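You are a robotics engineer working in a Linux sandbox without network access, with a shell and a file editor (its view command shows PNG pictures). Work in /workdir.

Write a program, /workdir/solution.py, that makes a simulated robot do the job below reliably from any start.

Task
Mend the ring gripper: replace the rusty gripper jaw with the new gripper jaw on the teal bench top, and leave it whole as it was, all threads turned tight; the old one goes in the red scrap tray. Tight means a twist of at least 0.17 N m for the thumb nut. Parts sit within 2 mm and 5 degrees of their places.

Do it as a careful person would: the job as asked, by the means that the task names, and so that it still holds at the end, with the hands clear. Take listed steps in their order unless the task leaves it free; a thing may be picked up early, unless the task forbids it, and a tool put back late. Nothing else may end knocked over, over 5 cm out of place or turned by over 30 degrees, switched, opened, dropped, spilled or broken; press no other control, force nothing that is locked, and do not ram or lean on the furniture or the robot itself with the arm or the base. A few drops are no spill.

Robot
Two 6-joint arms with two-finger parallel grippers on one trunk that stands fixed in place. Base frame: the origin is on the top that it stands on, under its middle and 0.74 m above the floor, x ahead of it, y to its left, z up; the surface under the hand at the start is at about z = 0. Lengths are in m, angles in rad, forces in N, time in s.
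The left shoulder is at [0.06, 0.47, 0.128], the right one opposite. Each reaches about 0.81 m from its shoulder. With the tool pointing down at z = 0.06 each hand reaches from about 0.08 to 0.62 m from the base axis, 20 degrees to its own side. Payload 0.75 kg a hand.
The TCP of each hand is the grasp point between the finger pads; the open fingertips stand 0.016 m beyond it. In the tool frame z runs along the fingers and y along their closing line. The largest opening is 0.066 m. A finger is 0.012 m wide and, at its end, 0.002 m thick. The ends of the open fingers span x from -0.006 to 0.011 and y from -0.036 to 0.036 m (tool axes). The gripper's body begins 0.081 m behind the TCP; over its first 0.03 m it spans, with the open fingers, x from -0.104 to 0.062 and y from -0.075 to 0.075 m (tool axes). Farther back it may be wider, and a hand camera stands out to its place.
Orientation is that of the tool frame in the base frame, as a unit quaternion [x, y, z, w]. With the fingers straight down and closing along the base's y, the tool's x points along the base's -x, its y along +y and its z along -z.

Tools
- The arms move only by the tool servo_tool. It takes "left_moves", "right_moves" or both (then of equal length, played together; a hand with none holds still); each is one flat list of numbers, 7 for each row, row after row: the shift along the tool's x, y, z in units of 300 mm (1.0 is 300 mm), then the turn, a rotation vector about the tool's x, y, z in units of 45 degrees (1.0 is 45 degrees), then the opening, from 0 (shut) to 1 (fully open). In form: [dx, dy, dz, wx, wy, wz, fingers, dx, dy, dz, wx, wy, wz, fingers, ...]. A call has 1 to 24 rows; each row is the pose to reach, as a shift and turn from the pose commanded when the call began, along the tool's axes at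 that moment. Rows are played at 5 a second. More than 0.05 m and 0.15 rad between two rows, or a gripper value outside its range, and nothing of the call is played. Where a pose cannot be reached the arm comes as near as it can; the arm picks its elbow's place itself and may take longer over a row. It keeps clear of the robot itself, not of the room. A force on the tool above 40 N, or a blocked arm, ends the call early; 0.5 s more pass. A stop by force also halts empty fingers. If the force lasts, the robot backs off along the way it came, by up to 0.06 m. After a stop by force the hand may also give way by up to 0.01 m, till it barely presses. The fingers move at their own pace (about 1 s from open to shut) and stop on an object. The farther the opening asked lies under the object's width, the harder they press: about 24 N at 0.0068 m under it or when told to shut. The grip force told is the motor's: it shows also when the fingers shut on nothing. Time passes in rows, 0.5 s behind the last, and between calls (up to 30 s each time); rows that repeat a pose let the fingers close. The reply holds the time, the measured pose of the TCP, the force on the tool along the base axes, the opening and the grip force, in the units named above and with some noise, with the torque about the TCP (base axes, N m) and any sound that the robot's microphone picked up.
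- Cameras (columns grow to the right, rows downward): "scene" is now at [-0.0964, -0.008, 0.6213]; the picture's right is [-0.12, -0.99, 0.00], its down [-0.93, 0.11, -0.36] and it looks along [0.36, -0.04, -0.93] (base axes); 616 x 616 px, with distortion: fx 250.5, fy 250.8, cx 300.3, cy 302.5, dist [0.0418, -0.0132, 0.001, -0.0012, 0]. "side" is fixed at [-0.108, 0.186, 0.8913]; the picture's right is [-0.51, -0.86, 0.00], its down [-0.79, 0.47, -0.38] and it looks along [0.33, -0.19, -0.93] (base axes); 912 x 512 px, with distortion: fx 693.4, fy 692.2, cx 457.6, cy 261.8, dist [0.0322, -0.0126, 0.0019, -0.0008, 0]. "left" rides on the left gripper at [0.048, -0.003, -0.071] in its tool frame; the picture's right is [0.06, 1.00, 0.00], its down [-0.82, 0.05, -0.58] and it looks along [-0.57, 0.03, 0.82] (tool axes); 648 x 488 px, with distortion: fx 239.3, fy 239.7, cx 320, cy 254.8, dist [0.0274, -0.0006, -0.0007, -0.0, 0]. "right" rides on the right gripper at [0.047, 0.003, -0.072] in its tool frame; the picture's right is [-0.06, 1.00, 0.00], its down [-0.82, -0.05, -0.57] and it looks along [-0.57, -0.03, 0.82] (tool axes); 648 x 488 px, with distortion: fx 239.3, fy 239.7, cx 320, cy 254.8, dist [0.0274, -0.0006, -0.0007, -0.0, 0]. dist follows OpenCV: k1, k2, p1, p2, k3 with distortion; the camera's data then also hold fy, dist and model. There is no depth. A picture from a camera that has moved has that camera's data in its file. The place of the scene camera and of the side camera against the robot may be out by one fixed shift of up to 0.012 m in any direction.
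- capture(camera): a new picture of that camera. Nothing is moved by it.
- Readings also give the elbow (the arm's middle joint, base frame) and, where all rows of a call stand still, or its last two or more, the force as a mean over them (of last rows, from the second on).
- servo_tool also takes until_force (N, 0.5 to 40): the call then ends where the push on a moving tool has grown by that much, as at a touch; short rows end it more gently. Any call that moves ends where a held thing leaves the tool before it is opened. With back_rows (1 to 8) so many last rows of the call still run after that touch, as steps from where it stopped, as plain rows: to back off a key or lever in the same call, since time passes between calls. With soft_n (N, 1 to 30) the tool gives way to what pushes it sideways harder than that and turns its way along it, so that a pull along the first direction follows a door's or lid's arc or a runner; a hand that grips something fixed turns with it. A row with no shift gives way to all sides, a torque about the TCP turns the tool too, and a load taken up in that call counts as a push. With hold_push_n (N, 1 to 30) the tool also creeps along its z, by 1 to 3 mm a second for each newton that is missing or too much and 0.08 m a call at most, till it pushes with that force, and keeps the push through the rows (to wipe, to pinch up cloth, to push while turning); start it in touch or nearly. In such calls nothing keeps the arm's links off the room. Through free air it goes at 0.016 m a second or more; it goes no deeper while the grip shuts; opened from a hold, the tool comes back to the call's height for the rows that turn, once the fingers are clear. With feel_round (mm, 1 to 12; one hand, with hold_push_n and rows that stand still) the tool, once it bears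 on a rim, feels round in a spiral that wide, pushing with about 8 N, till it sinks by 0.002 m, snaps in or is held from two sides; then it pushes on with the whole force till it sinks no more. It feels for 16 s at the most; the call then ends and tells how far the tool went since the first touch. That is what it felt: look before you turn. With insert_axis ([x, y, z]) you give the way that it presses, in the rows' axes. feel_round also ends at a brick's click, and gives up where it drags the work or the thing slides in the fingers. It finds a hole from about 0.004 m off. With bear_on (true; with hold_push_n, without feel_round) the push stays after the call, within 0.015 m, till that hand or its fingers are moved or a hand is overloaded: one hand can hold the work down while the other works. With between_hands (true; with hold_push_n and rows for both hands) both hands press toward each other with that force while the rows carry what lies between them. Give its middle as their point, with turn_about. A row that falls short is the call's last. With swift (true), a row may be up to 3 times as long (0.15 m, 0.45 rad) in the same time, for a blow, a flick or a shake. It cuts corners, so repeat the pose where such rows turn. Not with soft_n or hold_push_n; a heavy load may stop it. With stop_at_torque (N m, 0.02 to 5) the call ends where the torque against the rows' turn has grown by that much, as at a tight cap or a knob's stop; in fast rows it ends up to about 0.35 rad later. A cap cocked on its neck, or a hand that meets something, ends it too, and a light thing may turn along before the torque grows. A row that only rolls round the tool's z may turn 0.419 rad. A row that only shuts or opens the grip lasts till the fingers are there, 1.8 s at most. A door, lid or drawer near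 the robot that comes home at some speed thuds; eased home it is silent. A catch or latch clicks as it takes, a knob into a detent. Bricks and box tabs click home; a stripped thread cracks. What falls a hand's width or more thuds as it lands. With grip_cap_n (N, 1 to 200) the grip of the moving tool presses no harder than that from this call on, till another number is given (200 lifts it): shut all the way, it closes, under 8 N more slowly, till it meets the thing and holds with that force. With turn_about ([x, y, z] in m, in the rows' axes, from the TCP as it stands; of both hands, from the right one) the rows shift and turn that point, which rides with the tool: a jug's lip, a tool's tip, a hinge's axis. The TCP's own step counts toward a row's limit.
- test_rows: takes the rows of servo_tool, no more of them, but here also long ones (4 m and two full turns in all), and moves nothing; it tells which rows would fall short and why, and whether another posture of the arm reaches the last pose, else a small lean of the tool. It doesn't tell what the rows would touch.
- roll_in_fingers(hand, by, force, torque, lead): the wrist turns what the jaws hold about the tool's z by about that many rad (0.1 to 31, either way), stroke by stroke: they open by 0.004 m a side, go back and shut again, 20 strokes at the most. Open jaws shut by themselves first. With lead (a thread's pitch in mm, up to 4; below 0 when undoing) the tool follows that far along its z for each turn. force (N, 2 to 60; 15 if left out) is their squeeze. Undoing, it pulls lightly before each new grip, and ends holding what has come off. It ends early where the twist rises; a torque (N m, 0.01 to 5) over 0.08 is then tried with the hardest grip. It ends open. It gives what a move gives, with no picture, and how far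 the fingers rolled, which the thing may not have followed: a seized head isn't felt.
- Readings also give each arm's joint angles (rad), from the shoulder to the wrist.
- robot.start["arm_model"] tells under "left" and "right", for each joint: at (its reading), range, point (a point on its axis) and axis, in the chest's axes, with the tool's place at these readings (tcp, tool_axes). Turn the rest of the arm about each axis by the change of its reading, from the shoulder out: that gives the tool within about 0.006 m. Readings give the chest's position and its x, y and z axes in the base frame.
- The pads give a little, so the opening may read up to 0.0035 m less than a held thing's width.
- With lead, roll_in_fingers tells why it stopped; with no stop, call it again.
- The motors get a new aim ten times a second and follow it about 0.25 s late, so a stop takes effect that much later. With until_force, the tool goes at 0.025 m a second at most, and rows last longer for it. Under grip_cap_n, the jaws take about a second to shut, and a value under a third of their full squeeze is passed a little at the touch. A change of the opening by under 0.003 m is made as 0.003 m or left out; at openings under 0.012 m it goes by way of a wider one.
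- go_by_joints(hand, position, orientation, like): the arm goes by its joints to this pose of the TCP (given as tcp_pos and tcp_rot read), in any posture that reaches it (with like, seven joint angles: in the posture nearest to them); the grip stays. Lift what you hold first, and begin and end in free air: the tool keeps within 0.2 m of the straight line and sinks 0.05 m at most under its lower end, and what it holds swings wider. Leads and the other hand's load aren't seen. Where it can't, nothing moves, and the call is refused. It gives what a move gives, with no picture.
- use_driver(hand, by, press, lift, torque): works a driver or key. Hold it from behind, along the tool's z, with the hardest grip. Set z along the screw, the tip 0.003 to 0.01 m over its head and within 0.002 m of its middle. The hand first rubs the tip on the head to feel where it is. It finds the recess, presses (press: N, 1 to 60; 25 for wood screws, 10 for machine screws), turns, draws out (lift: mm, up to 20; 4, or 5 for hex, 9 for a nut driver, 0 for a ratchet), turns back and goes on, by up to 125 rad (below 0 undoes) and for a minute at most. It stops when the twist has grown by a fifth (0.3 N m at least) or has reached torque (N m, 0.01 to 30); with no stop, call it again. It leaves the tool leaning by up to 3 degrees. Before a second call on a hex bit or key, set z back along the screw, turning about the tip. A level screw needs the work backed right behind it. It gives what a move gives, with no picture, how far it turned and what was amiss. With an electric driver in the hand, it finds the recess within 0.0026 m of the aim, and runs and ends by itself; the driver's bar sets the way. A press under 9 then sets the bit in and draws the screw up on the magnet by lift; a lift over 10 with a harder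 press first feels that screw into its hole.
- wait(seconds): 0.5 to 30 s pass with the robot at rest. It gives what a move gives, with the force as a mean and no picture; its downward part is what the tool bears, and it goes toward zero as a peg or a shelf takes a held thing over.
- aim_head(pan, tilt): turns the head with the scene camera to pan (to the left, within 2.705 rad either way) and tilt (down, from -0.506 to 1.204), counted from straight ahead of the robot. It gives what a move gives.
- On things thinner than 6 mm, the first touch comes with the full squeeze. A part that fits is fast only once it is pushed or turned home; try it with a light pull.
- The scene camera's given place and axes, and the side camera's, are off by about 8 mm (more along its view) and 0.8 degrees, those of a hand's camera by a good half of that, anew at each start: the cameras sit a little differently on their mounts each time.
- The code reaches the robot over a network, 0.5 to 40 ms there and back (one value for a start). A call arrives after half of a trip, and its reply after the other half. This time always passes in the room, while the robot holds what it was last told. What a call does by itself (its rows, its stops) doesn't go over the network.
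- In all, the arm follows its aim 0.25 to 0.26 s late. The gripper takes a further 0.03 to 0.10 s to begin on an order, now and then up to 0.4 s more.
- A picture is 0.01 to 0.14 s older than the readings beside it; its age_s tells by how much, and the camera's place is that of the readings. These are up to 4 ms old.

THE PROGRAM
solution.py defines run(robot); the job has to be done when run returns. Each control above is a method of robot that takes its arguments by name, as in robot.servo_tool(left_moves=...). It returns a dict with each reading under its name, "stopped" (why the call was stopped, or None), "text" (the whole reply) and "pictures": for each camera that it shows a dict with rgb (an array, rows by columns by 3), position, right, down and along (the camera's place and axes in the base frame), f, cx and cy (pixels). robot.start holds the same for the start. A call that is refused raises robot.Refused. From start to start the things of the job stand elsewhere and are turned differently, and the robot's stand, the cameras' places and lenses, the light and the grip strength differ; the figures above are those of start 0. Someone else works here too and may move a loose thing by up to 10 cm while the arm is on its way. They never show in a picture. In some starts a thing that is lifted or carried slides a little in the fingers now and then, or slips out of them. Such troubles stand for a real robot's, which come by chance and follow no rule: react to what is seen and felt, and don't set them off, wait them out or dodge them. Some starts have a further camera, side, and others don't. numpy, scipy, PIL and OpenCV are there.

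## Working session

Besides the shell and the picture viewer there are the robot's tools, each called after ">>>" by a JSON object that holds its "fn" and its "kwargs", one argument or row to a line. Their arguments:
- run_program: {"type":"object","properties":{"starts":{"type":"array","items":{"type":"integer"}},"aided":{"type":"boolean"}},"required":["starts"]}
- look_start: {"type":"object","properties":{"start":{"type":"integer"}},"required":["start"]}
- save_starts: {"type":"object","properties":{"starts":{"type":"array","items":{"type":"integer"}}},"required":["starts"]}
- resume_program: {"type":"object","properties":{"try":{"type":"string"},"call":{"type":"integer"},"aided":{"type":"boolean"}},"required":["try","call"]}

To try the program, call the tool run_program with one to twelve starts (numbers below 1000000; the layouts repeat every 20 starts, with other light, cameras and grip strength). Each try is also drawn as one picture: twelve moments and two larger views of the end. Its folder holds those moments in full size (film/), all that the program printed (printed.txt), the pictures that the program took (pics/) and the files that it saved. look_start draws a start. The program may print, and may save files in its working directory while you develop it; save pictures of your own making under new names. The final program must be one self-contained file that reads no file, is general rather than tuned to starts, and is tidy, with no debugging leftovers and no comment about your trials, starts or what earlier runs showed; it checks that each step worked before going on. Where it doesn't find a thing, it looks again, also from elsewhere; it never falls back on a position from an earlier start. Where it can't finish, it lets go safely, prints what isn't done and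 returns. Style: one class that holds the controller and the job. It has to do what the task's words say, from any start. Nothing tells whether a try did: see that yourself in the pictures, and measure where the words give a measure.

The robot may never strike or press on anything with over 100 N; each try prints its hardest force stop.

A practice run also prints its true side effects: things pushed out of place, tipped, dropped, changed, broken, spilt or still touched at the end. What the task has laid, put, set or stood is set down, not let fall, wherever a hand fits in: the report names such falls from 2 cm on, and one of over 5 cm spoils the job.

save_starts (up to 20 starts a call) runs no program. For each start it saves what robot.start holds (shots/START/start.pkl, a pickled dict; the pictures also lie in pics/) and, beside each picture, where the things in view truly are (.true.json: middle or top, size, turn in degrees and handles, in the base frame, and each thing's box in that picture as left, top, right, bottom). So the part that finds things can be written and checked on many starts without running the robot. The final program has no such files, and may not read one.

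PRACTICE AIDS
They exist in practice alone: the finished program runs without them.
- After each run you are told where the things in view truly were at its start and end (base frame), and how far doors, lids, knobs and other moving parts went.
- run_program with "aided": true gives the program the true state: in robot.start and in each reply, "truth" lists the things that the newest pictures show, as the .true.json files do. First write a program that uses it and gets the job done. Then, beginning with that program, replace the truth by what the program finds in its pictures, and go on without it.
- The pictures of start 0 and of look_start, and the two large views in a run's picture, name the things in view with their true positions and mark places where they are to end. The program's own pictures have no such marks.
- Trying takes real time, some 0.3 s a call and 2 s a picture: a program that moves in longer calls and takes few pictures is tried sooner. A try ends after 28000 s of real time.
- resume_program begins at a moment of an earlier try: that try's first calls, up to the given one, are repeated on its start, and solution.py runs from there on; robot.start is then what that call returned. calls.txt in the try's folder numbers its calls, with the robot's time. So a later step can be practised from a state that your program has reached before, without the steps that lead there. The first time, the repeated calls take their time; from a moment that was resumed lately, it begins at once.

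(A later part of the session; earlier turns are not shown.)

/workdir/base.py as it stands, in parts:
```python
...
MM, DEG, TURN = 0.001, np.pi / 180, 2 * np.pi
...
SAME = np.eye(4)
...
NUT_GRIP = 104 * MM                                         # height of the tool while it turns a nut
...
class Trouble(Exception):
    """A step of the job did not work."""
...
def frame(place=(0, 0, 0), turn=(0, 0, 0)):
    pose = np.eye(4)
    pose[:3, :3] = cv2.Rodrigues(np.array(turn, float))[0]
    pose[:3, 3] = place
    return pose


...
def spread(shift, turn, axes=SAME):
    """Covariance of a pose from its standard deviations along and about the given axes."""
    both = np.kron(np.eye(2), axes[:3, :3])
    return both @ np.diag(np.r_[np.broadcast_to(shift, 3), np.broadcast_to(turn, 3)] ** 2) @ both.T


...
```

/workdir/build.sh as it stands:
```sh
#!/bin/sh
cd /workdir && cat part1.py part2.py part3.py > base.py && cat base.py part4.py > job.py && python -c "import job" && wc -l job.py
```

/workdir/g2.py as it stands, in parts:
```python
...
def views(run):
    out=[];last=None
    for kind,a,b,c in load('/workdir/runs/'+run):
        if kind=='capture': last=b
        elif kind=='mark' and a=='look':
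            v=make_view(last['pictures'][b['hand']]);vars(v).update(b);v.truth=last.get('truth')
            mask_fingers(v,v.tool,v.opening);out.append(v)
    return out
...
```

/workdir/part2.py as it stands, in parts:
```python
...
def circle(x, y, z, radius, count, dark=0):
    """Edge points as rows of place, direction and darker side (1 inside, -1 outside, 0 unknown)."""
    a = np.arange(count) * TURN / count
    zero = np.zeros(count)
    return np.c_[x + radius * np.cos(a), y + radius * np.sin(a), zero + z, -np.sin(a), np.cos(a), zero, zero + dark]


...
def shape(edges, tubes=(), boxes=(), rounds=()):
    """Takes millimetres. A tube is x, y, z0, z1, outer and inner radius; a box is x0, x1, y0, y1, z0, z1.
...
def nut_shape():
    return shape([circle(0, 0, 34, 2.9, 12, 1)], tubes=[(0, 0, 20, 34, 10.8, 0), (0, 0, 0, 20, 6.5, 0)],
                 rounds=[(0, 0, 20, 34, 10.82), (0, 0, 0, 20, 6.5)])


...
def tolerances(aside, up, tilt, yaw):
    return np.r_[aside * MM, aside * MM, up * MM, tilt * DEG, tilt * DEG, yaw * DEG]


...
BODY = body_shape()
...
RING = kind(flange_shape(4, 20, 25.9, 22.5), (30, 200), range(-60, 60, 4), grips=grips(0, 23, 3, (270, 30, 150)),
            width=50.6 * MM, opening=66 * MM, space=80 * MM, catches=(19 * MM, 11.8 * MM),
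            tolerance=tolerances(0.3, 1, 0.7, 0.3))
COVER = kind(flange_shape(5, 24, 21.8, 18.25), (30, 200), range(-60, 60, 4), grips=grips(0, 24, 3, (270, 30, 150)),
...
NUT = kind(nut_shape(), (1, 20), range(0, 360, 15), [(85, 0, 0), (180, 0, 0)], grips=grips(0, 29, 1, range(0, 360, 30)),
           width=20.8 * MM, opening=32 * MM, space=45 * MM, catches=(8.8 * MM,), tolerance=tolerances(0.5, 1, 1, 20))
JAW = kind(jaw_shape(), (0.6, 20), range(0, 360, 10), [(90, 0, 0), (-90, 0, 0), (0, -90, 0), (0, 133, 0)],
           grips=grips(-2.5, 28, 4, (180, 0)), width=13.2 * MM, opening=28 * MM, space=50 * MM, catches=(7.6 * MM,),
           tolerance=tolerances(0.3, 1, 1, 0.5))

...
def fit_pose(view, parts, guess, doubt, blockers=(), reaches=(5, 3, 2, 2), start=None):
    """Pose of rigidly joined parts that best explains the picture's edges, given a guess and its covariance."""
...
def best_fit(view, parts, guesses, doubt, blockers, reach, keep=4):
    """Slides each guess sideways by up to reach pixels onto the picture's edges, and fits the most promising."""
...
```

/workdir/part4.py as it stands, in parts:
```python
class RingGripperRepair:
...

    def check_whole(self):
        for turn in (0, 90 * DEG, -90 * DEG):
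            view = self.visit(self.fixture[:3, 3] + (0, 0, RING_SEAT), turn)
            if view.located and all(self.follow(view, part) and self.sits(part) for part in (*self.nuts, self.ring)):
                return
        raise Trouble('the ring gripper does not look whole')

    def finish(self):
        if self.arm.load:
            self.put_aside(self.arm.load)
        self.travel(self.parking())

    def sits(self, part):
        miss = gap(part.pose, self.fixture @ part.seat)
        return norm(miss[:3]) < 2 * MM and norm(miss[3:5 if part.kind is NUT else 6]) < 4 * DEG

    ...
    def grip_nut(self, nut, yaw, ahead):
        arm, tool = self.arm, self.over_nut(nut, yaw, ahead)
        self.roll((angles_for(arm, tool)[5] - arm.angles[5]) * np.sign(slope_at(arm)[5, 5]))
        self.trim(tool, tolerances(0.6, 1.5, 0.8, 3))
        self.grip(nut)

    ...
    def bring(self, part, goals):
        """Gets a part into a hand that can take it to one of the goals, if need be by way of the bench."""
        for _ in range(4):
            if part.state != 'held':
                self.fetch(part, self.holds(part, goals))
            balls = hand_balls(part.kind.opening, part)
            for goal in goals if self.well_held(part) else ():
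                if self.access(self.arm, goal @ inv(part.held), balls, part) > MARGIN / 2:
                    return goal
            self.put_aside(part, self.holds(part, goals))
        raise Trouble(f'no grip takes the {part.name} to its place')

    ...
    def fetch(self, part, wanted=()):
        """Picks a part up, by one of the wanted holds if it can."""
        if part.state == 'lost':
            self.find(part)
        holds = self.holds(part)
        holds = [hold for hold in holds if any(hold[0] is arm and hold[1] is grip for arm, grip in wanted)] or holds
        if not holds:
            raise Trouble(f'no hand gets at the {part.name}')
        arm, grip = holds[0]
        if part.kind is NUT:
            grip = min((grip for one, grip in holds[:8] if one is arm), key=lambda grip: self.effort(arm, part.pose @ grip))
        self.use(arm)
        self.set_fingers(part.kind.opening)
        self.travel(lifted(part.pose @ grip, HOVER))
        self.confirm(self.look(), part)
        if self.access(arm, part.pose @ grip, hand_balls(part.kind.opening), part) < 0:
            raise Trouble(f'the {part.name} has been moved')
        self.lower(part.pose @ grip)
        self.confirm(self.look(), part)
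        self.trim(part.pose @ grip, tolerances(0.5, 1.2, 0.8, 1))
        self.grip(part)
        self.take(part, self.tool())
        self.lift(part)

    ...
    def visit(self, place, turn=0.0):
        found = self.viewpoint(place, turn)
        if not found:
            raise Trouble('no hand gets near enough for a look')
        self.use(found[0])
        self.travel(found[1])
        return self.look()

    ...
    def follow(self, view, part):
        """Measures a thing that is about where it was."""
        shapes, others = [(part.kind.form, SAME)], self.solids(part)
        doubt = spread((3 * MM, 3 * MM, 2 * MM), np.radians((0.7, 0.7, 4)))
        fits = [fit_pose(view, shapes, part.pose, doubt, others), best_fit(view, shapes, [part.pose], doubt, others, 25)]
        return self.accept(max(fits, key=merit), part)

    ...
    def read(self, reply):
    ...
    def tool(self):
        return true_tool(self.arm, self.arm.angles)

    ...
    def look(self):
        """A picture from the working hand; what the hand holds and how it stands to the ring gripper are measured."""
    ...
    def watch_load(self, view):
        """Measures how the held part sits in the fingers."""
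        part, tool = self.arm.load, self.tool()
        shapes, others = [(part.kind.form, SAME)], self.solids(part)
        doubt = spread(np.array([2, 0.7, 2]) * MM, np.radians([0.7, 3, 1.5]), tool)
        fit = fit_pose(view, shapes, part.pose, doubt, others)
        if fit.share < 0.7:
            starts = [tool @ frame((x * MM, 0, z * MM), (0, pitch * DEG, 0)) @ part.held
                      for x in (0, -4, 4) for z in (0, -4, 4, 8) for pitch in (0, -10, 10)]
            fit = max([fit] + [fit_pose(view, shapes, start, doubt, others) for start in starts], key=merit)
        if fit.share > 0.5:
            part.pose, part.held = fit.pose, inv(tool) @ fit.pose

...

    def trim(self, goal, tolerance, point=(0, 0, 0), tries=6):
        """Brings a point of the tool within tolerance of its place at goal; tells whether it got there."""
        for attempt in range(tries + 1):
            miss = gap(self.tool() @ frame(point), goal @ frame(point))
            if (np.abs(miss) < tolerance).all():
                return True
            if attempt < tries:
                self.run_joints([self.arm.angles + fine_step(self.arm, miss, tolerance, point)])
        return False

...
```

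```bash
cd /workdir && python - <<'EOF'
import re
p=open('part2.py').read()
p=p.replace("""    return shape([circle(0, 0, 34, 2.9, 12, 1)], tubes=[(0, 0, 20, 34, 10.8, 0), (0, 0, 0, 20, 6.5, 0)],
                 rounds=[(0, 0, 20, 34, 10.82), (0, 0, 0, 20, 6.5)])""","""    return shape([circle(0, 0, 34, 2.9, 12, 1), circle(0, 0, 34, 10.67, 28)],
                 tubes=[(0, 0, 22.2, 34, 10.7, 0), (0, 0, 0, 22.2, 6.5, 0)],
                 rounds=[(0, 0, 22.2, 33, 10.87), (0, 0, 0, 22.2, 6.55)])""")
p=p.replace("tolerance=tolerances(0.3, 1, 0.7, 0.3))","tolerance=tolerances(0.5, 1.2, 0.8, 0.5))")
p=p.replace("tolerance=tolerances(0.5, 1, 1, 20))","tolerance=tolerances(0.7, 1.2, 1.2, 20))")
p=p.replace("tolerance=tolerances(0.3, 1, 1, 0.5))","tolerance=tolerances(0.45, 1.2, 1, 0.7))")
open('part2.py','w').write(p)
p=open('part4.py').read()
old=p[p.index("        if fit.share < 0.7:\n            starts = [tool"):p.index("        if fit.share > 0.5:")]
new='''        if fit.share < 0.75:
            slid = [tool @ frame((0, 0, z * MM), (0, pitch * DEG, 0)) @ part.held
                    for z in range(-9, 25, 3) for pitch in (0, -8, 8, -16, 16)]
            fit = max(fit, best_fit(view, shapes, slid, doubt, others, 14, 8), key=merit)
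'''
p=p.replace(old,new)
p=p.replace("self.trim(tool, tolerances(0.6, 1.5, 0.8, 3))","self.trim(tool, tolerances(0.9, 1.8, 1.2, 4))")
p=p.replace("self.trim(part.pose @ grip, tolerances(0.5, 1.2, 0.8, 1))","self.trim(part.pose @ grip, tolerances(0.7, 1.5, 1, 1.2))")
p=p.replace("def trim(self, goal, tolerance, point=(0, 0, 0), tries=6):","def trim(self, goal, tolerance, point=(0, 0, 0), tries=4):")
p=p.replace("        for _ in range(4):\n            self.look()\n            tool, point","        for _ in range(3):\n            self.look()\n            tool, point")
old=p[p.index("    def check_whole(self):"):p.index("    def finish(self):")]
new='''    def check_whole(self):
        unsure = [*self.nuts, self.ring]
        for turn in (0, 120 * DEG, -120 * DEG):
            view = self.visit(self.fixture[:3, 3] + (0, 0, NUT_GRIP), turn)
            unsure = [part for part in unsure if not (view.located and self.follow(view, part) and self.sits(part))]
            if not unsure:
                return
        raise Trouble(f'the {unsure[0].name} is not seen in its place')

'''
p=p.replace(old,new)
open('part4.py','w').write(p)
EOF
./build.sh && cat solution.py && cat > an28.py <<'EOF'
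from g2 import *
import time
V=views('020_start7')
for n,k in ((6,0),(7,0),(11,1),(16,2)):
    v=V[n];tool=v.tool
    held=inv(tool)@v.things[k][2];held[:3,3]=(1*MM,0,29*MM);held[:3,:3]=np.diag([-1,1,-1])
    others=[(BODY,v.fixture),(RING.form,v.things[3][2])]
    doubt = spread(np.array([2, 0.7, 2]) * MM, np.radians([0.7, 3, 1.5]), tool)
    t=time.time()
    f0=fit_pose(v,[(NUT.form,SAME)],tool@held,doubt,others)
    slid = [tool @ frame((0, 0, z * MM), (0, pitch * DEG, 0)) @ held for z in range(-9, 25, 3) for pitch in (0, -8, 8, -16, 16)]
    f=best_fit(v,[(NUT.form,SAME)],slid,doubt,others,14,8)
    print(n,f0.share,f.share,f.count,(inv(tool)@f.pose)[:3,3]*1e3,np.degrees((inv(tool)@f.pose)[:2,2]),time.time()-t)
EOF
python an28.py
```

```text
1412 job.py
import sys; sys.path.insert(0,'/workdir')
from devjob import go
def run(robot): go(robot)
6 0.23404255319148937 0.8703703703703703 47 [ 0.6  -0.09 45.38] [1.5  0.18] 0.2995443344116211
7 0.22 0.8703703703703703 47 [ 1.16 -0.14 44.7 ] [0.92 0.18] 0.29270291328430176
11 0.8269230769230769 0.8269230769230769 43 [ 0.39  0.15 29.08] [ 0.98 -0.42] 0.2912149429321289
16 0.7142857142857143 0.8545454545454545 47 [ 0.25  0.27 31.1 ] [ 0.26 -0.24] 0.28630948066711426
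```

```bash
cd /workdir && du -sh runs/020_start7/* | sort -h | tail -4; df -h . | tail -1
```

```text
928K	runs/020_start7/film.png
1.9M	runs/020_start7/film
49M	runs/020_start7/pics
120M	runs/020_start7/log.pkl
/dev/vda        252G  2.8G   79G   4% /
```

>>> {"fn": "run_program", "kwargs": {
  "starts": [8,2,9,13],
  "aided": true
}}

```text
start 8: the program ran to its end; ended at 487 s after 406 calls; force stops 0; side effects: head guard is still touched; picture: runs/021_start8/film.png
truly, at the start (base frame, m): gripper jaw middle [0.245, 0.206, 0.024], turned -5.0 degrees; gripper jaw middle [0.122, 0.093, 0.066], turned 30.0 degrees; gripper jaw middle [0.078, 0.093, 0.066], turned 150.0 degrees; jaw cover middle [0.1, 0.08, 0.072], turned -90.0 degrees; guard ring middle [0.1, 0.08, 0.075], turned -90.0 degrees; thumb nut middle [0.139, 0.058, 0.086], turned -90.0 degrees; thumb nut middle [0.1, 0.125, 0.086], turned -90.0 degrees; thumb nut middle [0.061, 0.058, 0.086], turned -90.0 degrees; rusty gripper jaw middle [0.1, 0.055, 0.066], turned -90.0 degrees; red scrap tray top [0.063, -0.134, 0.004], turned -97.0 degrees
truly, at the end (base frame, m): gripper jaw middle [0.245, 0.206, 0.024], turned -5.0 degrees; gripper jaw middle [0.122, 0.093, 0.066], turned 30.0 degrees; gripper jaw middle [0.078, 0.093, 0.066], turned 150.0 degrees; jaw cover middle [0.1, 0.08, 0.072], turned -90.0 degrees; guard ring middle [0.1, 0.08, 0.098], turned -90.0 degrees; thumb nut middle [0.113, 0.209, 0.017], turned 69.0 degrees; thumb nut middle [0.222, 0.147, 0.017], turned 135.0 degrees; thumb nut middle [0.045, 0.209, 0.017], turned -74.0 degrees; rusty gripper jaw middle [0.1, 0.055, 0.066], turned -90.0 degrees; red scrap tray top [0.063, -0.134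, 0.004], turned -97.0 degrees; scrap tray middle [0.063, -0.134, 0.015], turned -97.0 degrees; leaflet middle [0.348, -0.044, 0.133], turned -93.0 degrees
Trying to take off the thumb nut 1: nothing bears the thumb nut 1
Trying to take off the thumb nut 2: nothing bears the thumb nut 2
Trying to take off the guard ring: there is no room for the guard ring on the bench
Trying to take off the guard ring: there is no room for the guard ring on the bench
Trying to take off the guard ring: there is no room for the guard ring on the bench
Trying to take off the guard ring: there is no room for the guard ring on the bench
Trying to take off the guard ring: there is no room for the guard ring on the bench
Trying to take off the guard ring: there is no room for the guard ring on the bench
Trying to get the hands clear: there is no room for the guard ring on the bench
Trying to get the hands clear: there is no room for the guard ring on the bench
Trying to get the hands clear: there is no room for the guard ring on the bench
Trying to get the hands clear: there is no room for the guard ring on the bench
Trying to get the hands clear: there is no room for the guard ring on the bench
Trying to get the hands clear: there is no room for the guard ring on the bench
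Not done: take off the guard ring; take off the jaw cover; find the rusty jaw; put the rusty jaw in the tray; fit the new jaw; fit the jaw cover; fit the guard ring; screw on the thumb nut 1; screw on the thumb nut 2; screw on the thumb nut 3; check the ring gripper

start 2: the program ran to its end; ended at 534 s after 386 calls; force stops 0; side effects: none; picture: runs/021_start2/film.png
truly, at the start (base frame, m): gripper jaw middle [0.338, -0.141, 0.024], turned 54.0 degrees; gripper jaw middle [0.272, -0.057, 0.066], turned 30.0 degrees; gripper jaw middle [0.228, -0.057, 0.066], turned 150.0 degrees; jaw cover middle [0.25, -0.07, 0.072], turned -90.0 degrees; guard ring middle [0.25, -0.07, 0.075], turned -90.0 degrees; thumb nut middle [0.289, -0.092, 0.086], turned -90.0 degrees; thumb nut middle [0.25, -0.025, 0.086], turned -90.0 degrees; thumb nut middle [0.211, -0.092, 0.086], turned -90.0 degrees; rusty gripper jaw middle [0.25, -0.095, 0.066], turned -90.0 degrees; red scrap tray top [0.215, -0.284, 0.004], turned -72.0 degrees; leaflet middle [0.5, -0.042, 0.133], turned -92.0 degrees; scrap tray middle [0.215, -0.284, 0.015], turned -72.0 degrees
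truly, at the end (base frame, m): gripper jaw middle [0.338, -0.141, 0.024], turned 54.0 degrees; gripper jaw middle [0.272, -0.057, 0.066], turned 30.0 degrees; gripper jaw middle [0.228, -0.057, 0.066], turned 150.0 degrees; jaw cover middle [0.377, -0.36, 0.012], turned -90.0 degrees; guard ring middle [0.06, -0.15, 0.01], turned -45.0 degrees; thumb nut middle [0.138, -0.13, 0.017], turned 60.0 degrees; thumb nut middle [0.139, -0.071, 0.017], turned 139.0 degrees; thumb nut middle [0.14, -0.02, 0.017], turned 99.0 degrees; rusty gripper jaw middle [0.249, -0.093, 0.068], turned -90.0 degrees; red scrap tray top [0.215, -0.284, 0.004], turned -72.0 degrees; scrap tray middle [0.215, -0.284, 0.015], turned -72.0 degrees
Trying to put the rusty jaw in the tray: the rusty jaw slipped out of the fingers
Trying to put the rusty jaw in the tray: no hand gets at the rusty jaw
Trying to put the rusty jaw in the tray: no hand gets at the rusty jaw
Trying to put the rusty jaw in the tray: no hand gets at the rusty jaw
Trying to put the rusty jaw in the tray: no hand gets at the rusty jaw
Trying to put the rusty jaw in the tray: no hand gets at the rusty jaw
Not done: put the rusty jaw in the tray; fit the new jaw; fit the jaw cover; fit the guard ring; screw on the thumb nut 1; screw on the thumb nut 2; screw on the thumb nut 3; check the ring gripper

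start 9: the program ran to its end; ended at 750 s after 618 calls; force stops 0; side effects: head old jaw was dropped, not set down; picture: runs/021_start9/film.png
truly, at the start (base frame, m): gripper jaw middle [0.12, 0.196, 0.024], turned -77.0 degrees; gripper jaw middle [0.372, 0.143, 0.066], turned 30.0 degrees; gripper jaw middle [0.328, 0.143, 0.066], turned 150.0 degrees; jaw cover middle [0.35, 0.13, 0.072], turned -90.0 degrees; guard ring middle [0.35, 0.13, 0.075], turned -90.0 degrees; thumb nut middle [0.389, 0.108, 0.086], turned -90.0 degrees; thumb nut middle [0.35, 0.175, 0.086], turned -90.0 degrees; thumb nut middle [0.311, 0.108, 0.086], turned -90.0 degrees; rusty gripper jaw middle [0.35, 0.105, 0.066], turned -90.0 degrees; red scrap tray top [0.334, -0.128, 0.004], turned -94.0 degrees; scrap tray middle [0.334, -0.128, 0.015], turned -94.0 degrees; leaflet middle [0.559, 0.195, 0.133], turned -86.0 degrees
truly, at the end (base frame, m): gripper jaw middle [0.306, 0.281, 0.024], turned -31.0 degrees; gripper jaw middle [0.372, 0.143, 0.066], turned 30.0 degrees; gripper jaw middle [0.328, 0.143, 0.066], turned 150.0 degrees; jaw cover middle [0.229, -0.001, 0.012], turned -90.0 degrees; guard ring middle [0.209, 0.229, 0.01], turned -90.0 degrees; thumb nut middle [0.348, 0.258, 0.017], turned 62.0 degrees; thumb nut middle [0.238, 0.13, 0.017], turned 154.0 degrees; thumb nut middle [0.239, 0.08, 0.017], turned 14.0 degrees; rusty gripper jaw middle [0.313, -0.076, 0.028], turned -8.0 degrees; red scrap tray top [0.332, -0.113, 0.004], turned -92.0 degrees; scrap tray middle [0.332, -0.113, 0.015], turned -92.0 degrees
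Trying to put the rusty jaw in the tray: something is in the way
Trying to put the rusty jaw in the tray: the rusty jaw slipped out of the fingers
Trying to fit the new jaw: nothing bears the new jaw
Trying to fit the new jaw: nothing bears the new jaw
Trying to fit the new jaw: nothing bears the new jaw
Trying to fit the new jaw: nothing bears the new jaw
Trying to fit the new jaw: nothing bears the new jaw
Trying to fit the new jaw: nothing bears the new jaw
Not done: fit the new jaw; fit the jaw cover; fit the guard ring; screw on the thumb nut 1; screw on the thumb nut 2; screw on the thumb nut 3; check the ring gripper

start 13: the program ran to its end; ended at 472 s after 350 calls; force stops 0; side effects: none; picture: runs/021_start13/film.png
truly, at the start (base frame, m): gripper jaw middle [0.318, -0.085, 0.024], turned 93.0 degrees; gripper jaw middle [0.322, 0.093, 0.066], turned 30.0 degrees; gripper jaw middle [0.278, 0.093, 0.066], turned 150.0 degrees; jaw cover middle [0.3, 0.08, 0.072], turned -90.0 degrees; guard ring middle [0.3, 0.08, 0.075], turned -90.0 degrees; thumb nut middle [0.339, 0.058, 0.086], turned -90.0 degrees; thumb nut middle [0.3, 0.125, 0.086], turned -90.0 degrees; thumb nut middle [0.261, 0.058, 0.086], turned -90.0 degrees; rusty gripper jaw middle [0.3, 0.055, 0.066], turned -90.0 degrees; red scrap tray top [0.209, -0.076, 0.004], turned -57.0 degrees; leaflet middle [0.52, 0.08, 0.133], turned -103.0 degrees; scrap tray middle [0.209, -0.076, 0.015], turned -57.0 degrees
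truly, at the end (base frame, m): gripper jaw middle [0.318, -0.085, 0.024], turned 93.0 degrees; gripper jaw middle [0.322, 0.093, 0.066], turned 30.0 degrees; gripper jaw middle [0.278, 0.093, 0.066], turned 150.0 degrees; jaw cover middle [0.11, 0.09, 0.012], turned -45.0 degrees; guard ring middle [0.23, 0.24, 0.01], turned -45.0 degrees; thumb nut middle [0.301, 0.209, 0.017], turned 64.0 degrees; thumb nut middle [0.19, 0.078, 0.017], turned 160.0 degrees; thumb nut middle [0.189, 0.14, 0.017], turned 66.0 degrees; rusty gripper jaw middle [0.336, 0.056, 0.057], turned -57.0 degrees; red scrap tray top [0.209, -0.076, 0.004], turned -57.0 degrees
Trying to put the rusty jaw in the tray: the rusty jaw slipped out of the fingers
Trying to put the rusty jaw in the tray: no hand gets at the rusty jaw
Trying to put the rusty jaw in the tray: no hand gets at the rusty jaw
Trying to put the rusty jaw in the tray: no hand gets at the rusty jaw
Trying to put the rusty jaw in the tray: no hand gets at the rusty jaw
Trying to put the rusty jaw in the tray: no hand gets at the rusty jaw
Not done: put the rusty jaw in the tray; fit the new jaw; fit the jaw cover; fit the guard ring; screw on the thumb nut 1; screw on the thumb nut 2; screw on the thumb nut 3; check the ring gripper
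```

```bash
cd /workdir; for s in 8 2 9 13; do d=runs/021_start$s; echo $s $(stat -c '%y' $d/solution.py $d/log.pkl| cut -c12-19); grep "^.\{12\}==" $d/trace.txt | paste - - | cut -c1-110; done
```

```text
8 21:27:11 21:33:03
   0    0.0 == find the ring gripper	  11   19.7 == True 11 calls 15 s
  11   19.7 == take off the thumb nut 1	 111  156.9 == True 100 calls 103 s
 111  156.9 == take off the thumb nut 2	 297  350.6 == True 186 calls 133 s
 297  350.6 == take off the thumb nut 3	 381  468.7 == True 84 calls 81 s
 381  468.7 == take off the guard ring	 400  486.5 == False 19 calls 16 s
 400  486.5 == get the hands clear	 406  486.5 == False 6 calls 4 s
2 21:27:12 21:33:09
   0    0.0 == find the ring gripper	  11   23.3 == True 11 calls 16 s
  11   23.3 == take off the thumb nut 1	 102  150.7 == True 91 calls 87 s
 102  150.7 == take off the thumb nut 2	 189  274.6 == True 87 calls 85 s
 189  274.6 == take off the thumb nut 3	 273  385.8 == True 84 calls 76 s
 273  385.8 == take off the guard ring	 308  426.9 == True 35 calls 26 s
 308  426.9 == take off the jaw cover	 342  459.9 == True 34 calls 23 s
 342  459.9 == find the rusty jaw	 345  466.7 == True 3 calls 3 s
 345  466.7 == put the rusty jaw in the tray	 384  527.8 == False 39 calls 37 s
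 384  527.8 == get the hands clear	 386  533.6 == True 2 calls 2 s
9 21:27:13 21:35:58
   0    0.0 == find the ring gripper	  11   22.9 == True 11 calls 16 s
  11   22.9 == take off the thumb nut 1	 103  149.8 == True 92 calls 91 s
 103  149.8 == take off the thumb nut 2	 186  260.0 == True 83 calls 75 s
 186  260.0 == take off the thumb nut 3	 277  381.6 == True 91 calls 79 s
 277  381.6 == take off the guard ring	 307  414.1 == True 30 calls 23 s
 307  414.1 == take off the jaw cover	 338  442.7 == True 31 calls 21 s
 338  442.7 == find the rusty jaw	 341  446.1 == True 3 calls 2 s
 341  446.1 == put the rusty jaw in the tray	 418  554.2 == True 77 calls 67 s
 418  554.2 == fit the new jaw	 596  728.4 == False 178 calls 135 s
 596  728.4 == get the hands clear	 618  750.4 == True 22 calls 17 s
13 21:27:13 21:32:30
   0    0.0 == find the ring gripper	  11   23.9 == True 11 calls 16 s
  11   23.9 == take off the thumb nut 1	  91  140.9 == True 80 calls 82 s
  91  140.9 == take off the thumb nut 2	 177  251.8 == True 86 calls 74 s
 177  251.8 == take off the thumb nut 3	 263  372.2 == True 86 calls 78 s
 263  372.2 == take off the guard ring	 296  407.0 == True 33 calls 24 s
 296  407.0 == take off the jaw cover	 326  435.7 == True 30 calls 20 s
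 326  435.7 == find the rusty jaw	 329  439.0 == True 3 calls 2 s
 329  439.0 == put the rusty jaw in the tray	 349  467.1 == False 20 calls 17 s
 349  467.1 == get the hands clear	 350  472.3 == True 1 calls 2 s
```

```bash
cd /workdir && for s in 2 13; do echo ---- $s; awk '/== put the rusty/{p=1} p' runs/021_start$s/trace.txt | grep -v "dip \|> follow" | cut -c1-190 | head -32; done
```

```text
---- 2
 345  466.7 == put the rusty jaw in the tray
 345  466.7 > scrap
 345  466.7  > bring rusty jaw .
 345  466.7   > fetch rusty jaw .
 346  468.3    > travel [251.2 -88.1 120. ]
 348  469.6    look#30 loc=True 0.73/412 corr [ 0.1  0.  -0.4 -0.1 -0.1  0.1]
 354  474.8    look#31 loc=True 0.65/295 corr [-0.2 -0.1  0.2  0.2 -0.1 -0. ]
 357  479.5    !! stopped in row 9 (right hand): the held thing left the tool; the commanded pose is now the measured one
 357  479.5    TROUBLE Trouble('the rusty jaw slipped out of the fingers')
 359  481.6 > scrap
 359  481.6  > find rusty jaw
 359  481.6   > visit [251.4 -93.8   0. ]
 359  481.6    > travel [ 233.3 -129.4  121. ]
 362  484.0    look#32 loc=True 0.72/262 corr [-0.2  0.2  0.1  0.   0.   0.1]
 362  484.0   > discover . rusty jaw
 362  484.0    accept rusty jaw False 0.46/29 [-110.1  -29.   -50.8  -49.5  -92.8   92.8] at [-109.8  -53.6   14.7   26.1  -86.9   25.7] 
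 362  484.0   > travel [ 240.  -451.3  290. ]
 364  488.3   > visit [275.7 -99.7  15. ]
 364  488.3    > travel [ 255.5 -134.2  121. ]
 366  492.1    look#33 loc=True 0.78/252 corr [ 0.3 -0.2 -0.3  0.  -0.   0.1]
 366  492.1   > discover . rusty jaw
 366  492.1    accept rusty jaw False 0.00/0  at  
 366  492.1   > visit [  59.8 -149.5   15. ]
 366  492.1    > travel [  59.8 -189.5  121. ]
 368  494.7    look#34 loc=False 0.00/0 corr [ 0.  0.  0. -0. -0. -0.]
 368  494.7   > discover . rusty jaw
 368  494.7    accept rusty jaw False 0.31/28 [-194.8  -16.4  -58.6   68.5  -69.7   67.9] at [-194.5  -41.     7.    89.9   -0.9   -1.3] 
 368  494.7   > visit [148.4 -19.3  15. ]
 368  494.7    > travel [140.7 -58.5 121. ]
 371  498.0    look#35 loc=True 0.75/201 corr [ 0.2  0.6  0.4 -0.2 -0.1 -0.2]
 371  498.0   > discover . rusty jaw
 371  498.0    accept rusty jaw False 0.00/0 [  38.3   10.6  -65.5   -0.2   -0.1 -140. ] at [ 38.6 -14.    0.    0.    0.  130.2] 
---- 13
 329  439.0 == put the rusty jaw in the tray
 329  439.0 > scrap
 329  439.0  > bring rusty jaw .
 329  439.0   > fetch rusty jaw .
 330  440.8    > travel [300.9  61.2 120. ]
 333  447.2    look#30 loc=True 0.79/444 corr [ 0.1  0.2 -0.1 -0.1 -0.1 -0.1]
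 339  452.1    look#31 loc=True 0.70/316 corr [ 0.2 -0.4  0.   0.1  0.   0. ]
 343  456.5    look#32 loc=True 0.84/243 corr [-0.2  0.1 -0.6 -0.1 -0.1  0.1]
                 load 0.59/51x9 held [ 7.  -0.6 30.4] tilt [5.3 2.1] to seat [-1.1 -0.4 17.9  5.5 -1.9  2.6] true-est [-0.2  0.2  0.2] yaw -90.0 tilt 7
 343  456.5  > travel [203.4 -68.2  82.5]
 344  458.6   !! stopped in row 2 (left hand): the held thing left the tool; the commanded pose is now the measured one
 344  458.6   TROUBLE Trouble('the rusty jaw slipped out of the fingers')
 346  460.6 > scrap
 346  460.6  > find rusty jaw
 346  460.6   > visit [298.2  54.7   0. ]
 346  460.6    > travel [278.3  89.3 121. ]
 349  467.1    look#33 loc=True 0.85/329 corr [ 0.4 -0.1  0.5  0.2  0.   0.1]
 349  467.1   > discover . rusty jaw
 349  467.1    accept rusty jaw True 0.92/48 [  61.   -45.8  -82.8   46.  -142.1  -71.1] at [  58.3  -71.3   24.3 -128.7   70.7   56.7] true-est [-12.8  32.3  48.9] yaw -57.0 tilt 90
 349  467.1  > bring rusty jaw .
 349  467.1   > fetch rusty jaw .
 349  467.1    TROUBLE Trouble('no hand gets at the rusty jaw')
 349  467.1 > scrap
 349  467.1  > bring rusty jaw .
 349  467.1   > fetch rusty jaw .
 349  467.1    TROUBLE Trouble('no hand gets at the rusty jaw')
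 349  467.1 > scrap
 349  467.1  > bring rusty jaw .
 349  467.1   > fetch rusty jaw .
 349  467.1    TROUBLE Trouble('no hand gets at the rusty jaw')
 349  467.1 > scrap
 349  467.1  > bring rusty jaw .
```

```bash
cd /workdir && for s in 8 2 9 13; do echo ---- $s; grep "load \|TROUBLE\|!!\|== [a-z]" runs/021_start$s/trace.txt | sed 's/  */ /g; s/to seat \[[^]]*\]//' | cut -c1-130 | uniq | head -48; done
```

```text
---- 8
 0 0.0 == find the ring gripper
 11 19.7 == take off the thumb nut 1
 load 0.77/40x1 held [ 1.4 0.1 29.5] tilt [-0.8 0.3]  true-est [ 0.4 -0.8 0.9] yaw 45.0 tilt 1
 load 0.82/42x9 held [ 1.9 -0. 27.9] tilt [ 0.6 -0.1] true-est [ 0. -0.3 -0.9] yaw 90.0 tilt 1
 93 140.2 TROUBLE Trouble('nothing bears the thumb nut 1')
 load 0.83/40x9 held [ 3.4 0.9 20. ] tilt [-1.5 -1.7] true-est [-0.8 0.4 -0.6] yaw 135.0 tilt 4
 111 156.9 == take off the thumb nut 2
 load 0.78/42x1 held [ 1.2 -0.2 29.8] tilt [-0.6 1.1]  true-est [-0.3 -0.4 1.2] yaw -73.0 tilt 0
 load 0.76/41x1 held [ 1.1 -0.2 29.9] tilt [-0.8 0.9] true-est [-0.5 -1.1 1.7] yaw -73.0 tilt 1
 277 334.0 TROUBLE Trouble('nothing bears the thumb nut 2')
 load 0.94/46x9 held [ 2.8 -0.7 23.2] tilt [-1.9 1.9] true-est [ 0.5 -0.2 -0.3] yaw -74.0 tilt 2
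 297 350.6 == take off the thumb nut 3
 load 0.85/44x1 held [ 0.4 0.1 30.1] tilt [ 0.1 -0.2]  true-est [-0.1 -0.1 0.7] yaw 67.0 tilt 0
 load 0.94/51x1 held [ 0.6 0.1 32.1] tilt [ 0.1 -0.3] true-est [ 0. -0.8 -0.1] yaw 69.0 tilt 0
 381 468.7 == take off the guard ring
 load 0.80/123x1 held [ 2.7 0.1 22.8] tilt [ 0.1 -0.1]  true-est [-0.1 -0.4 -0.4] yaw -90.0 tilt 0
 395 486.5 TROUBLE Trouble('there is no room for the guard ring on the bench')
 396 486.5 TROUBLE Trouble('there is no room for the guard ring on the bench')
 397 486.5 TROUBLE Trouble('there is no room for the guard ring on the bench')
 398 486.5 TROUBLE Trouble('there is no room for the guard ring on the bench')
 399 486.5 TROUBLE Trouble('there is no room for the guard ring on the bench')
 400 486.5 TROUBLE Trouble('there is no room for the guard ring on the bench')
 400 486.5 == get the hands clear
 401 486.5 TROUBLE Trouble('there is no room for the guard ring on the bench')
 402 486.5 TROUBLE Trouble('there is no room for the guard ring on the bench')
 403 486.5 TROUBLE Trouble('there is no room for the guard ring on the bench')
 404 486.5 TROUBLE Trouble('there is no room for the guard ring on the bench')
 405 486.5 TROUBLE Trouble('there is no room for the guard ring on the bench')
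 406 486.5 TROUBLE Trouble('there is no room for the guard ring on the bench')
---- 2
 0 0.0 == find the ring gripper
 11 23.3 == take off the thumb nut 1
 load 0.90/47x1 held [ 0.7 0.3 28.7] tilt [-0.1 -0. ]  true-est [ 0.2 -0.4 0.3] yaw 49.0 tilt 1
 load 0.83/43x1 held [ 0.6 0.2 28.7] tilt [-0.1 0.1] true-est [ 0.2 -0.4 -0.4] yaw 138.0 tilt 0
 102 150.7 == take off the thumb nut 2
 load 0.85/40x9 held [ 0.2 0.2 29.3] tilt [0.6 0.2]  true-est [ 0.1 -0.2 0.8] yaw 54.0 tilt 0
 load 0.91/43x1 held [ 0.4 0.2 28.8] tilt [0.7 0.3] true-est [0. 0.3 0.1] yaw 99.0 tilt 1
 189 274.6 == take off the thumb nut 3
 load 0.92/47x1 held [ 0.8 0.1 31.4] tilt [0.2 0.2]  true-est [-0.3 0.6 0.2] yaw 60.0 tilt 1
 load 0.86/44x1 held [ 0.7 0.2 31.3] tilt [0.4 0.1] true-est [-0.4 -0.4 0. ] yaw 60.0 tilt 1
 273 385.8 == take off the guard ring
 load 0.73/114x9 held [ 2.5 0.2 23.4] tilt [0.2 0. ]  true-est [0.2 0.6 0.1] yaw -90.0 tilt 0
 load 0.77/120x1 held [ 2.6 0.2 23.3] tilt [0.2 0. ] true-est [ 0.8 -0.9 -0.9] yaw -44.0 tilt 0
 308 426.9 == take off the jaw cover
 load 0.75/110x9 held [ 3.3 0.2 23. ] tilt [0. 0.4]  true-est [-0.4 -0.1 -0.2] yaw -90.0 tilt 0
 load 0.73/107x9 held [ 3.3 0.2 23. ] tilt [-0. 0.5] true-est [-0.5 0.8 -1.9] yaw -90.0 tilt 1
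 342 459.9 == find the rusty jaw
 345 466.7 == put the rusty jaw in the tray
 357 479.5 !! stopped in row 9 (right hand): the held thing left the tool; the commanded pose is now the measured one
 357 479.5 TROUBLE Trouble('the rusty jaw slipped out of the fingers')
 375 510.2 !! left hand out of reach, approached as far as the arm can: row 10 (row 10: the arm is stretched; short by 0.004 m and
 384 527.8 TROUBLE Trouble('no hand gets at the rusty jaw')
 384 527.8 == get the hands clear
---- 9
 0 0.0 == find the ring gripper
 11 22.9 == take off the thumb nut 1
 load 0.82/40x1 held [ 0.6 0.1 28. ] tilt [ 0.8 -0.4]  true-est [-0. -0.2 -0.3] yaw 64.0 tilt 1
 load 0.81/39x9 held [ 0.8 0.1 29.3] tilt [ 0.4 -0.3] true-est [ 0.2 -0.3 0.8] yaw 154.0 tilt 1
 103 149.8 == take off the thumb nut 2
 load 0.81/38x1 held [ 0.3 0.2 29.3] tilt [0.4 0. ]  true-est [ 0.6 -0.1 -0.3] yaw 60.0 tilt 0
 load 0.77/36x1 held [ 0.4 0.1 29.2] tilt [ 0.5 -0.1] true-est [0. 0. 0.8] yaw 15.0 tilt 0
 186 260.0 == take off the thumb nut 3
 load 0.78/36x9 held [ 1.1 0.2 29.2] tilt [-0.1 -0.4]  true-est [-0.1 -0.2 0.4] yaw 63.0 tilt 0
 load 0.77/36x1 held [ 1. 0.2 29.5] tilt [-0.1 -0.4] true-est [-0.5 -0.8 -0.5] yaw 63.0 tilt 0
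 277 381.6 == take off the guard ring
 load 0.78/121x1 held [ 2.8 0.1 21.6] tilt [ 0.6 -0.3]  true-est [-0.1 -0.4 -0.6] yaw -90.0 tilt 0
 load 0.78/121x1 held [ 2.8 0.1 24. ] tilt [ 0.2 -0.1] true-est [ 0.1 -0.7 0.3] yaw -88.0 tilt 0
 307 414.1 == take off the jaw cover
 load 0.81/117x1 held [ 2.9 0.1 22.6] tilt [ 0.9 -0. ]  true-est [-0.4 0.2 -0.1] yaw -90.0 tilt 0
 load 0.72/106x9 held [ 2.8 0.1 22.7] tilt [ 0.9 -0.1] true-est [-0.6 -0.3 0.5] yaw -90.0 tilt 0
 338 442.7 == find the rusty jaw
 341 446.1 == put the rusty jaw in the tray
 load 0.95/88x1 held [ 6.6 -0.1 27.5] tilt [-0.1 0.2]  true-est [-0.1 0.1 0.8] yaw -90.0 tilt 0
 load 0.82/75x1 held [ 6.6 -0.1 27.6] tilt [-0.6 0.3] true-est [ 1.3 -1.3 2. ] yaw -45.0 tilt 0
 396 524.6 TROUBLE Trouble('something is in the way')
 load 0.78/62x1 held [ 1.5 0.2 26.5] tilt [0. 0.2] true-est [-0.3 0.7 0.4] yaw -45.0 tilt 0
 410 543.0 !! heard: thud
 410 543.0 !! stopped in row 22 (right hand): the held thing left the tool; the commanded pose is now the measured one
 410 543.0 TROUBLE Trouble('the rusty jaw slipped out of the fingers')
 418 554.2 == fit the new jaw
 load 0.85/83x9 held [-8.1 0.3 36.7] tilt [16.8 -0.7] true-est [-0.6 2.1 10.6] yaw -77.0 tilt 1
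 load 0.75/75x1 held [-7.8 0.5 36.1] tilt [16.7 -0.8] true-est [ 0.3 -0.4 9.9] yaw -77.0 tilt 17
 456 600.7 TROUBLE Trouble('nothing bears the new jaw')
 load 0.85/83x9 held [-6.4 0.5 35.3] tilt [16.2 -0.9] true-est [ 0.6 -0.7 6.7] yaw -78.0 tilt 13
 472 613.8 TROUBLE Trouble('nothing bears the new jaw')
 load 0.63/49x9 held [-2. 0.4 29. ] tilt [ 8.9 -0.8] true-est [0. 0.6 1.2] yaw -77.0 tilt 5
 load 0.77/73x9 held [-9.7 0.5 37.2] tilt [17.4 -1. ] true-est [ 0.5 3. 11.3] yaw -77.0 tilt 0
 load 0.87/59x9 held [-0.3 0.3 28.9] tilt [ 0.6 -0.8] true-est [-0. 0.5 1. ] yaw -77.0 tilt 17
 load 0.72/71x9 held [-7.6 0.2 36. ] tilt [16.6 0.2] true-est [-0.5 2.3 10.8] yaw -77.0 tilt 0
 load 0.79/80x1 held [-6.4 0.1 38.2] tilt [15.8 0.2] true-est [ 0.2 -1. 7.6] yaw -77.0 tilt 16
 553 687.8 TROUBLE Trouble('nothing bears the new jaw')
 load 0.76/78x9 held [-11. -0.3 41.8] tilt [17.2 0.5] true-est [ 2.4 3.2 14.4] yaw -122.0 tilt 5
 567 701.3 TROUBLE Trouble('nothing bears the new jaw')
 load 0.78/80x1 held [-11.4 -0.1 41.6] tilt [17.6 0.6] true-est [-0.1 3.2 14.6] yaw -78.0 tilt 6
 581 713.7 TROUBLE Trouble('nothing bears the new jaw')
 load 0.79/85x1 held [-9.1 0. 39.3] tilt [16.9 0.8] true-est [-0.7 2. 8.5] yaw -77.0 tilt 5
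 596 728.4 TROUBLE Trouble('nothing bears the new jaw')
 596 728.4 == get the hands clear
 load 0.78/77x1 held [-5.3 0.1 34.5] tilt [15.8 0.2] true-est [-1. -0.1 3.1] yaw -32.0 tilt 2
---- 13
 0 0.0 == find the ring gripper
 11 23.9 == take off the thumb nut 1
 load 0.79/38x1 held [ 0.9 0. 29.8] tilt [ 0.5 -0.1]  true-est [ 0.1 -0. -0. ] yaw 66.0 tilt 0
 load 0.94/46x1 held [ 0.5 -0. 32.3] tilt [ 0.3 -0.2] true-est [ 0.2 -0.6 -0.9] yaw 160.0 tilt 1
 91 140.9 == take off the thumb nut 2
 load 0.84/42x1 held [ 1.3 -0. 30.1] tilt [ 0.4 -0.1]  true-est [ 0.1 0.4 -0.8] yaw 66.0 tilt 1
 load 0.82/42x1 held [ 1.3 0.1 30.2] tilt [ 0.5 -0.2] true-est [ 0.3 0.1 -0.8] yaw 66.0 tilt 0
 177 251.8 == take off the thumb nut 3
 load 0.75/36x1 held [ 0.6 0.2 29.5] tilt [0.8 0. ]  true-est [0.1 0.7 0. ] yaw 64.0 tilt 1
 load 0.83/40x1 held [ 0.5 0.2 29.6] tilt [ 1. -0.4] true-est [-0.2 -0.1 -0.1] yaw 64.0 tilt 1
 263 372.2 == take off the guard ring
 load 0.79/123x1 held [ 3.2 0.1 21.5] tilt [-0.3 -0.6]  true-est [-0.5 0.5 -0.5] yaw -90.0 tilt 0
 load 0.81/125x1 held [ 3.3 0.1 21.5] tilt [-0.4 -0.6] true-est [ 1.1 -0.4 -0.1] yaw -45.0 tilt 0
 296 407.0 == take off the jaw cover
 load 0.76/110x1 held [ 3. 0.1 21.6] tilt [ 0.3 -0.1]  true-est [-0. -0.6 -0.7] yaw -90.0 tilt 0
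 load 0.72/104x9 held [ 2.9 -0. 21.6] tilt [ 0.5 -0.3] true-est [ 1. -0.4 -0.8] yaw -45.0 tilt 0
 326 435.7 == find the rusty jaw
 329 439.0 == put the rusty jaw in the tray
 load 0.59/51x9 held [ 7. -0.6 30.4] tilt [5.3 2.1]  true-est [-0.2 0.2 0.2] yaw -90.0 tilt 7
 344 458.6 !! stopped in row 2 (left hand): the held thing left the tool; the commanded pose is now the measured one
 344 458.6 TROUBLE Trouble('the rusty jaw slipped out of the fingers')
 349 467.1 TROUBLE Trouble('no hand gets at the rusty jaw')
 349 467.1 == get the hands clear
```

```bash
cd /workdir && awk '/== fit the new/{p=1} p' runs/021_start9/trace.txt | grep -v "> follow" | cut -c1-170 | head -48
```

```text
 418  554.2 == fit the new jaw
 418  554.2 > fit new jaw
 418  554.2  > bring new jaw .
 418  554.2   > fetch new jaw .
 418  554.2    > find new jaw
 418  554.2     > travel [ 240.  -451.1  290. ]
 421  559.4     > visit [-78.6 372.2  15. ]
 421  559.4      > travel [ 240.  -451.1  290. ]
 422  560.1      > travel [-26.6 298.7 121. ]
 425  568.9      look#45 loc=False 0.00/0 corr [0. 0. 0. 0. 0. 0.]
 425  568.9     > discover . new jaw
 425  568.9      accept new jaw False 0.27/26  at [-415.9   77.4   24.3   80.1  112.2  -34.9] 
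 425  568.9     > visit [121.3 200.6  15. ]
 425  568.9      > travel [112.4 239.6 121. ]
 427  574.9      look#46 loc=False 0.00/0 corr [ 0.  0.  0.  0. -0. -0.]
 427  574.9     > discover . new jaw
 427  574.9      accept new jaw True 0.88/133  at [-230.3   67.6    1.4   -0.3    0.3  -77.1] true-est [ 0.1 -1.7 -1.4] yaw -77.0 tilt 0
 428  577.3    > travel [121.8 197.   79.4]
 431  579.1    look#47 loc=False 0.00/0 corr [ 0.  0.  0. -0.  0.  0.]
 431  579.1     accept new jaw True 0.83/125 [ 0.3 -0.8 -1.1  0.2  0.4  0. ] at [-230.    66.8    0.3   -0.4    0.8  -77.1] true-est [-0.4 -0.8 -0.3] yaw -77.0 tilt 0
 437  583.9    look#48 loc=False 0.00/0 corr [ 0.  0.  0.  0.  0. -0.]
 437  583.9     accept new jaw True 0.85/100 [ 0.7 -0.6 -1.  -0.  -0.6 -0.3] at [-229.3   66.2   -0.6   -0.     0.3  -77.4] true-est [-0.8 -0.2  0.6] yaw -77.0 tilt 0
 440  587.5    look#49 loc=False 0.00/0 corr [ 0.  0.  0. -0. -0. -0.]
                 load 0.85/83x9 held [-8.1  0.3 36.7] tilt [16.8 -0.7] true-est [-0.6  2.1 10.6] yaw -77.0 tilt 1
 440  587.5   > put_aside new jaw .
 441  587.5    > travel [160.8  77.1  87.4]
 445  591.8    look#50 loc=True 0.81/25 corr [-0.  -0.5  0.3 -0.1  0.1  0.3]
                 load 0.75/75x1 held [-7.8  0.5 36.1] tilt [16.7 -0.8] true-est [ 0.3 -0.4  9.9] yaw -77.0 tilt 17
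 445  591.8    > set_down [160.  80.   0.]
 449  595.7     > land 0.0095
 450  596.4      dip 3.0 moved [-0.3  1.3 -4.3] F [-3.8 11.1 -0.4] sag [ -8. -12.  -3.  13.  -1.  -7.] fr 15
 451  597.1      dip 5.0 moved [-0.3  1.2 -4.9] F [-2.1  5.1  1.3] sag [ -8. -12.  -3.  13.  -1.  -7.] fr 15
 452  597.8      dip 7.0 moved [-0.4  1.7 -7.2] F [-3.5  8.2 -0.1] sag [ -8. -12.  -3.  13.  -1.  -7.] fr 15
 453  598.5      dip 9.0 moved [-0.4  2.  -9.2] F [-2.7  9.5  1.3] sag [ -8. -12.  -3.  13.  -1.  -7.] fr 15
 454  599.2      dip 11.0 moved [-0.4  1.9 -9.2] F [-2.7  5.3  6. ] sag [ -8. -12.  -3.  13.  -1.  -7.] fr 15
 455  600.0      dip 13.0 moved [-0.4  2.  -9.2] F [-3.1  9.3  5.9] sag [ -8. -12.  -3.  13.  -1.  -7.] fr 15
 456  600.7      dip 15.0 moved [-0.8  2.5 -9.8] F [-2.9  7.8  9.2] sag [ -8. -12.  -3.  13.  -1.  -7.] fr 15
 456  600.7      < False
 456  600.7     TROUBLE Trouble('nothing bears the new jaw')
 456  600.7 > fit new jaw
 456  600.7  > bring new jaw .
 456  600.7   > put_aside new jaw .
 457  600.7    > travel [130.7 147.   86.8]
 461  604.7    look#51 loc=False 0.73/16 corr [ 0.  0.  0.  0. -0.  0.]
                 load 0.85/83x9 held [-6.4  0.5 35.3] tilt [16.2 -0.9] true-est [ 0.6 -0.7  6.7] yaw -78.0 tilt 13
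 461  604.7    > set_down [130. 150.   0.]
 466  609.5     > land 0.0095
 467  610.3      dip 3.0 moved [-0.2  1.  -3.2] F [-2.2  7.7  0. ] sag [ -8. -11.  -4.  13.   3. -10.] fr 16
```

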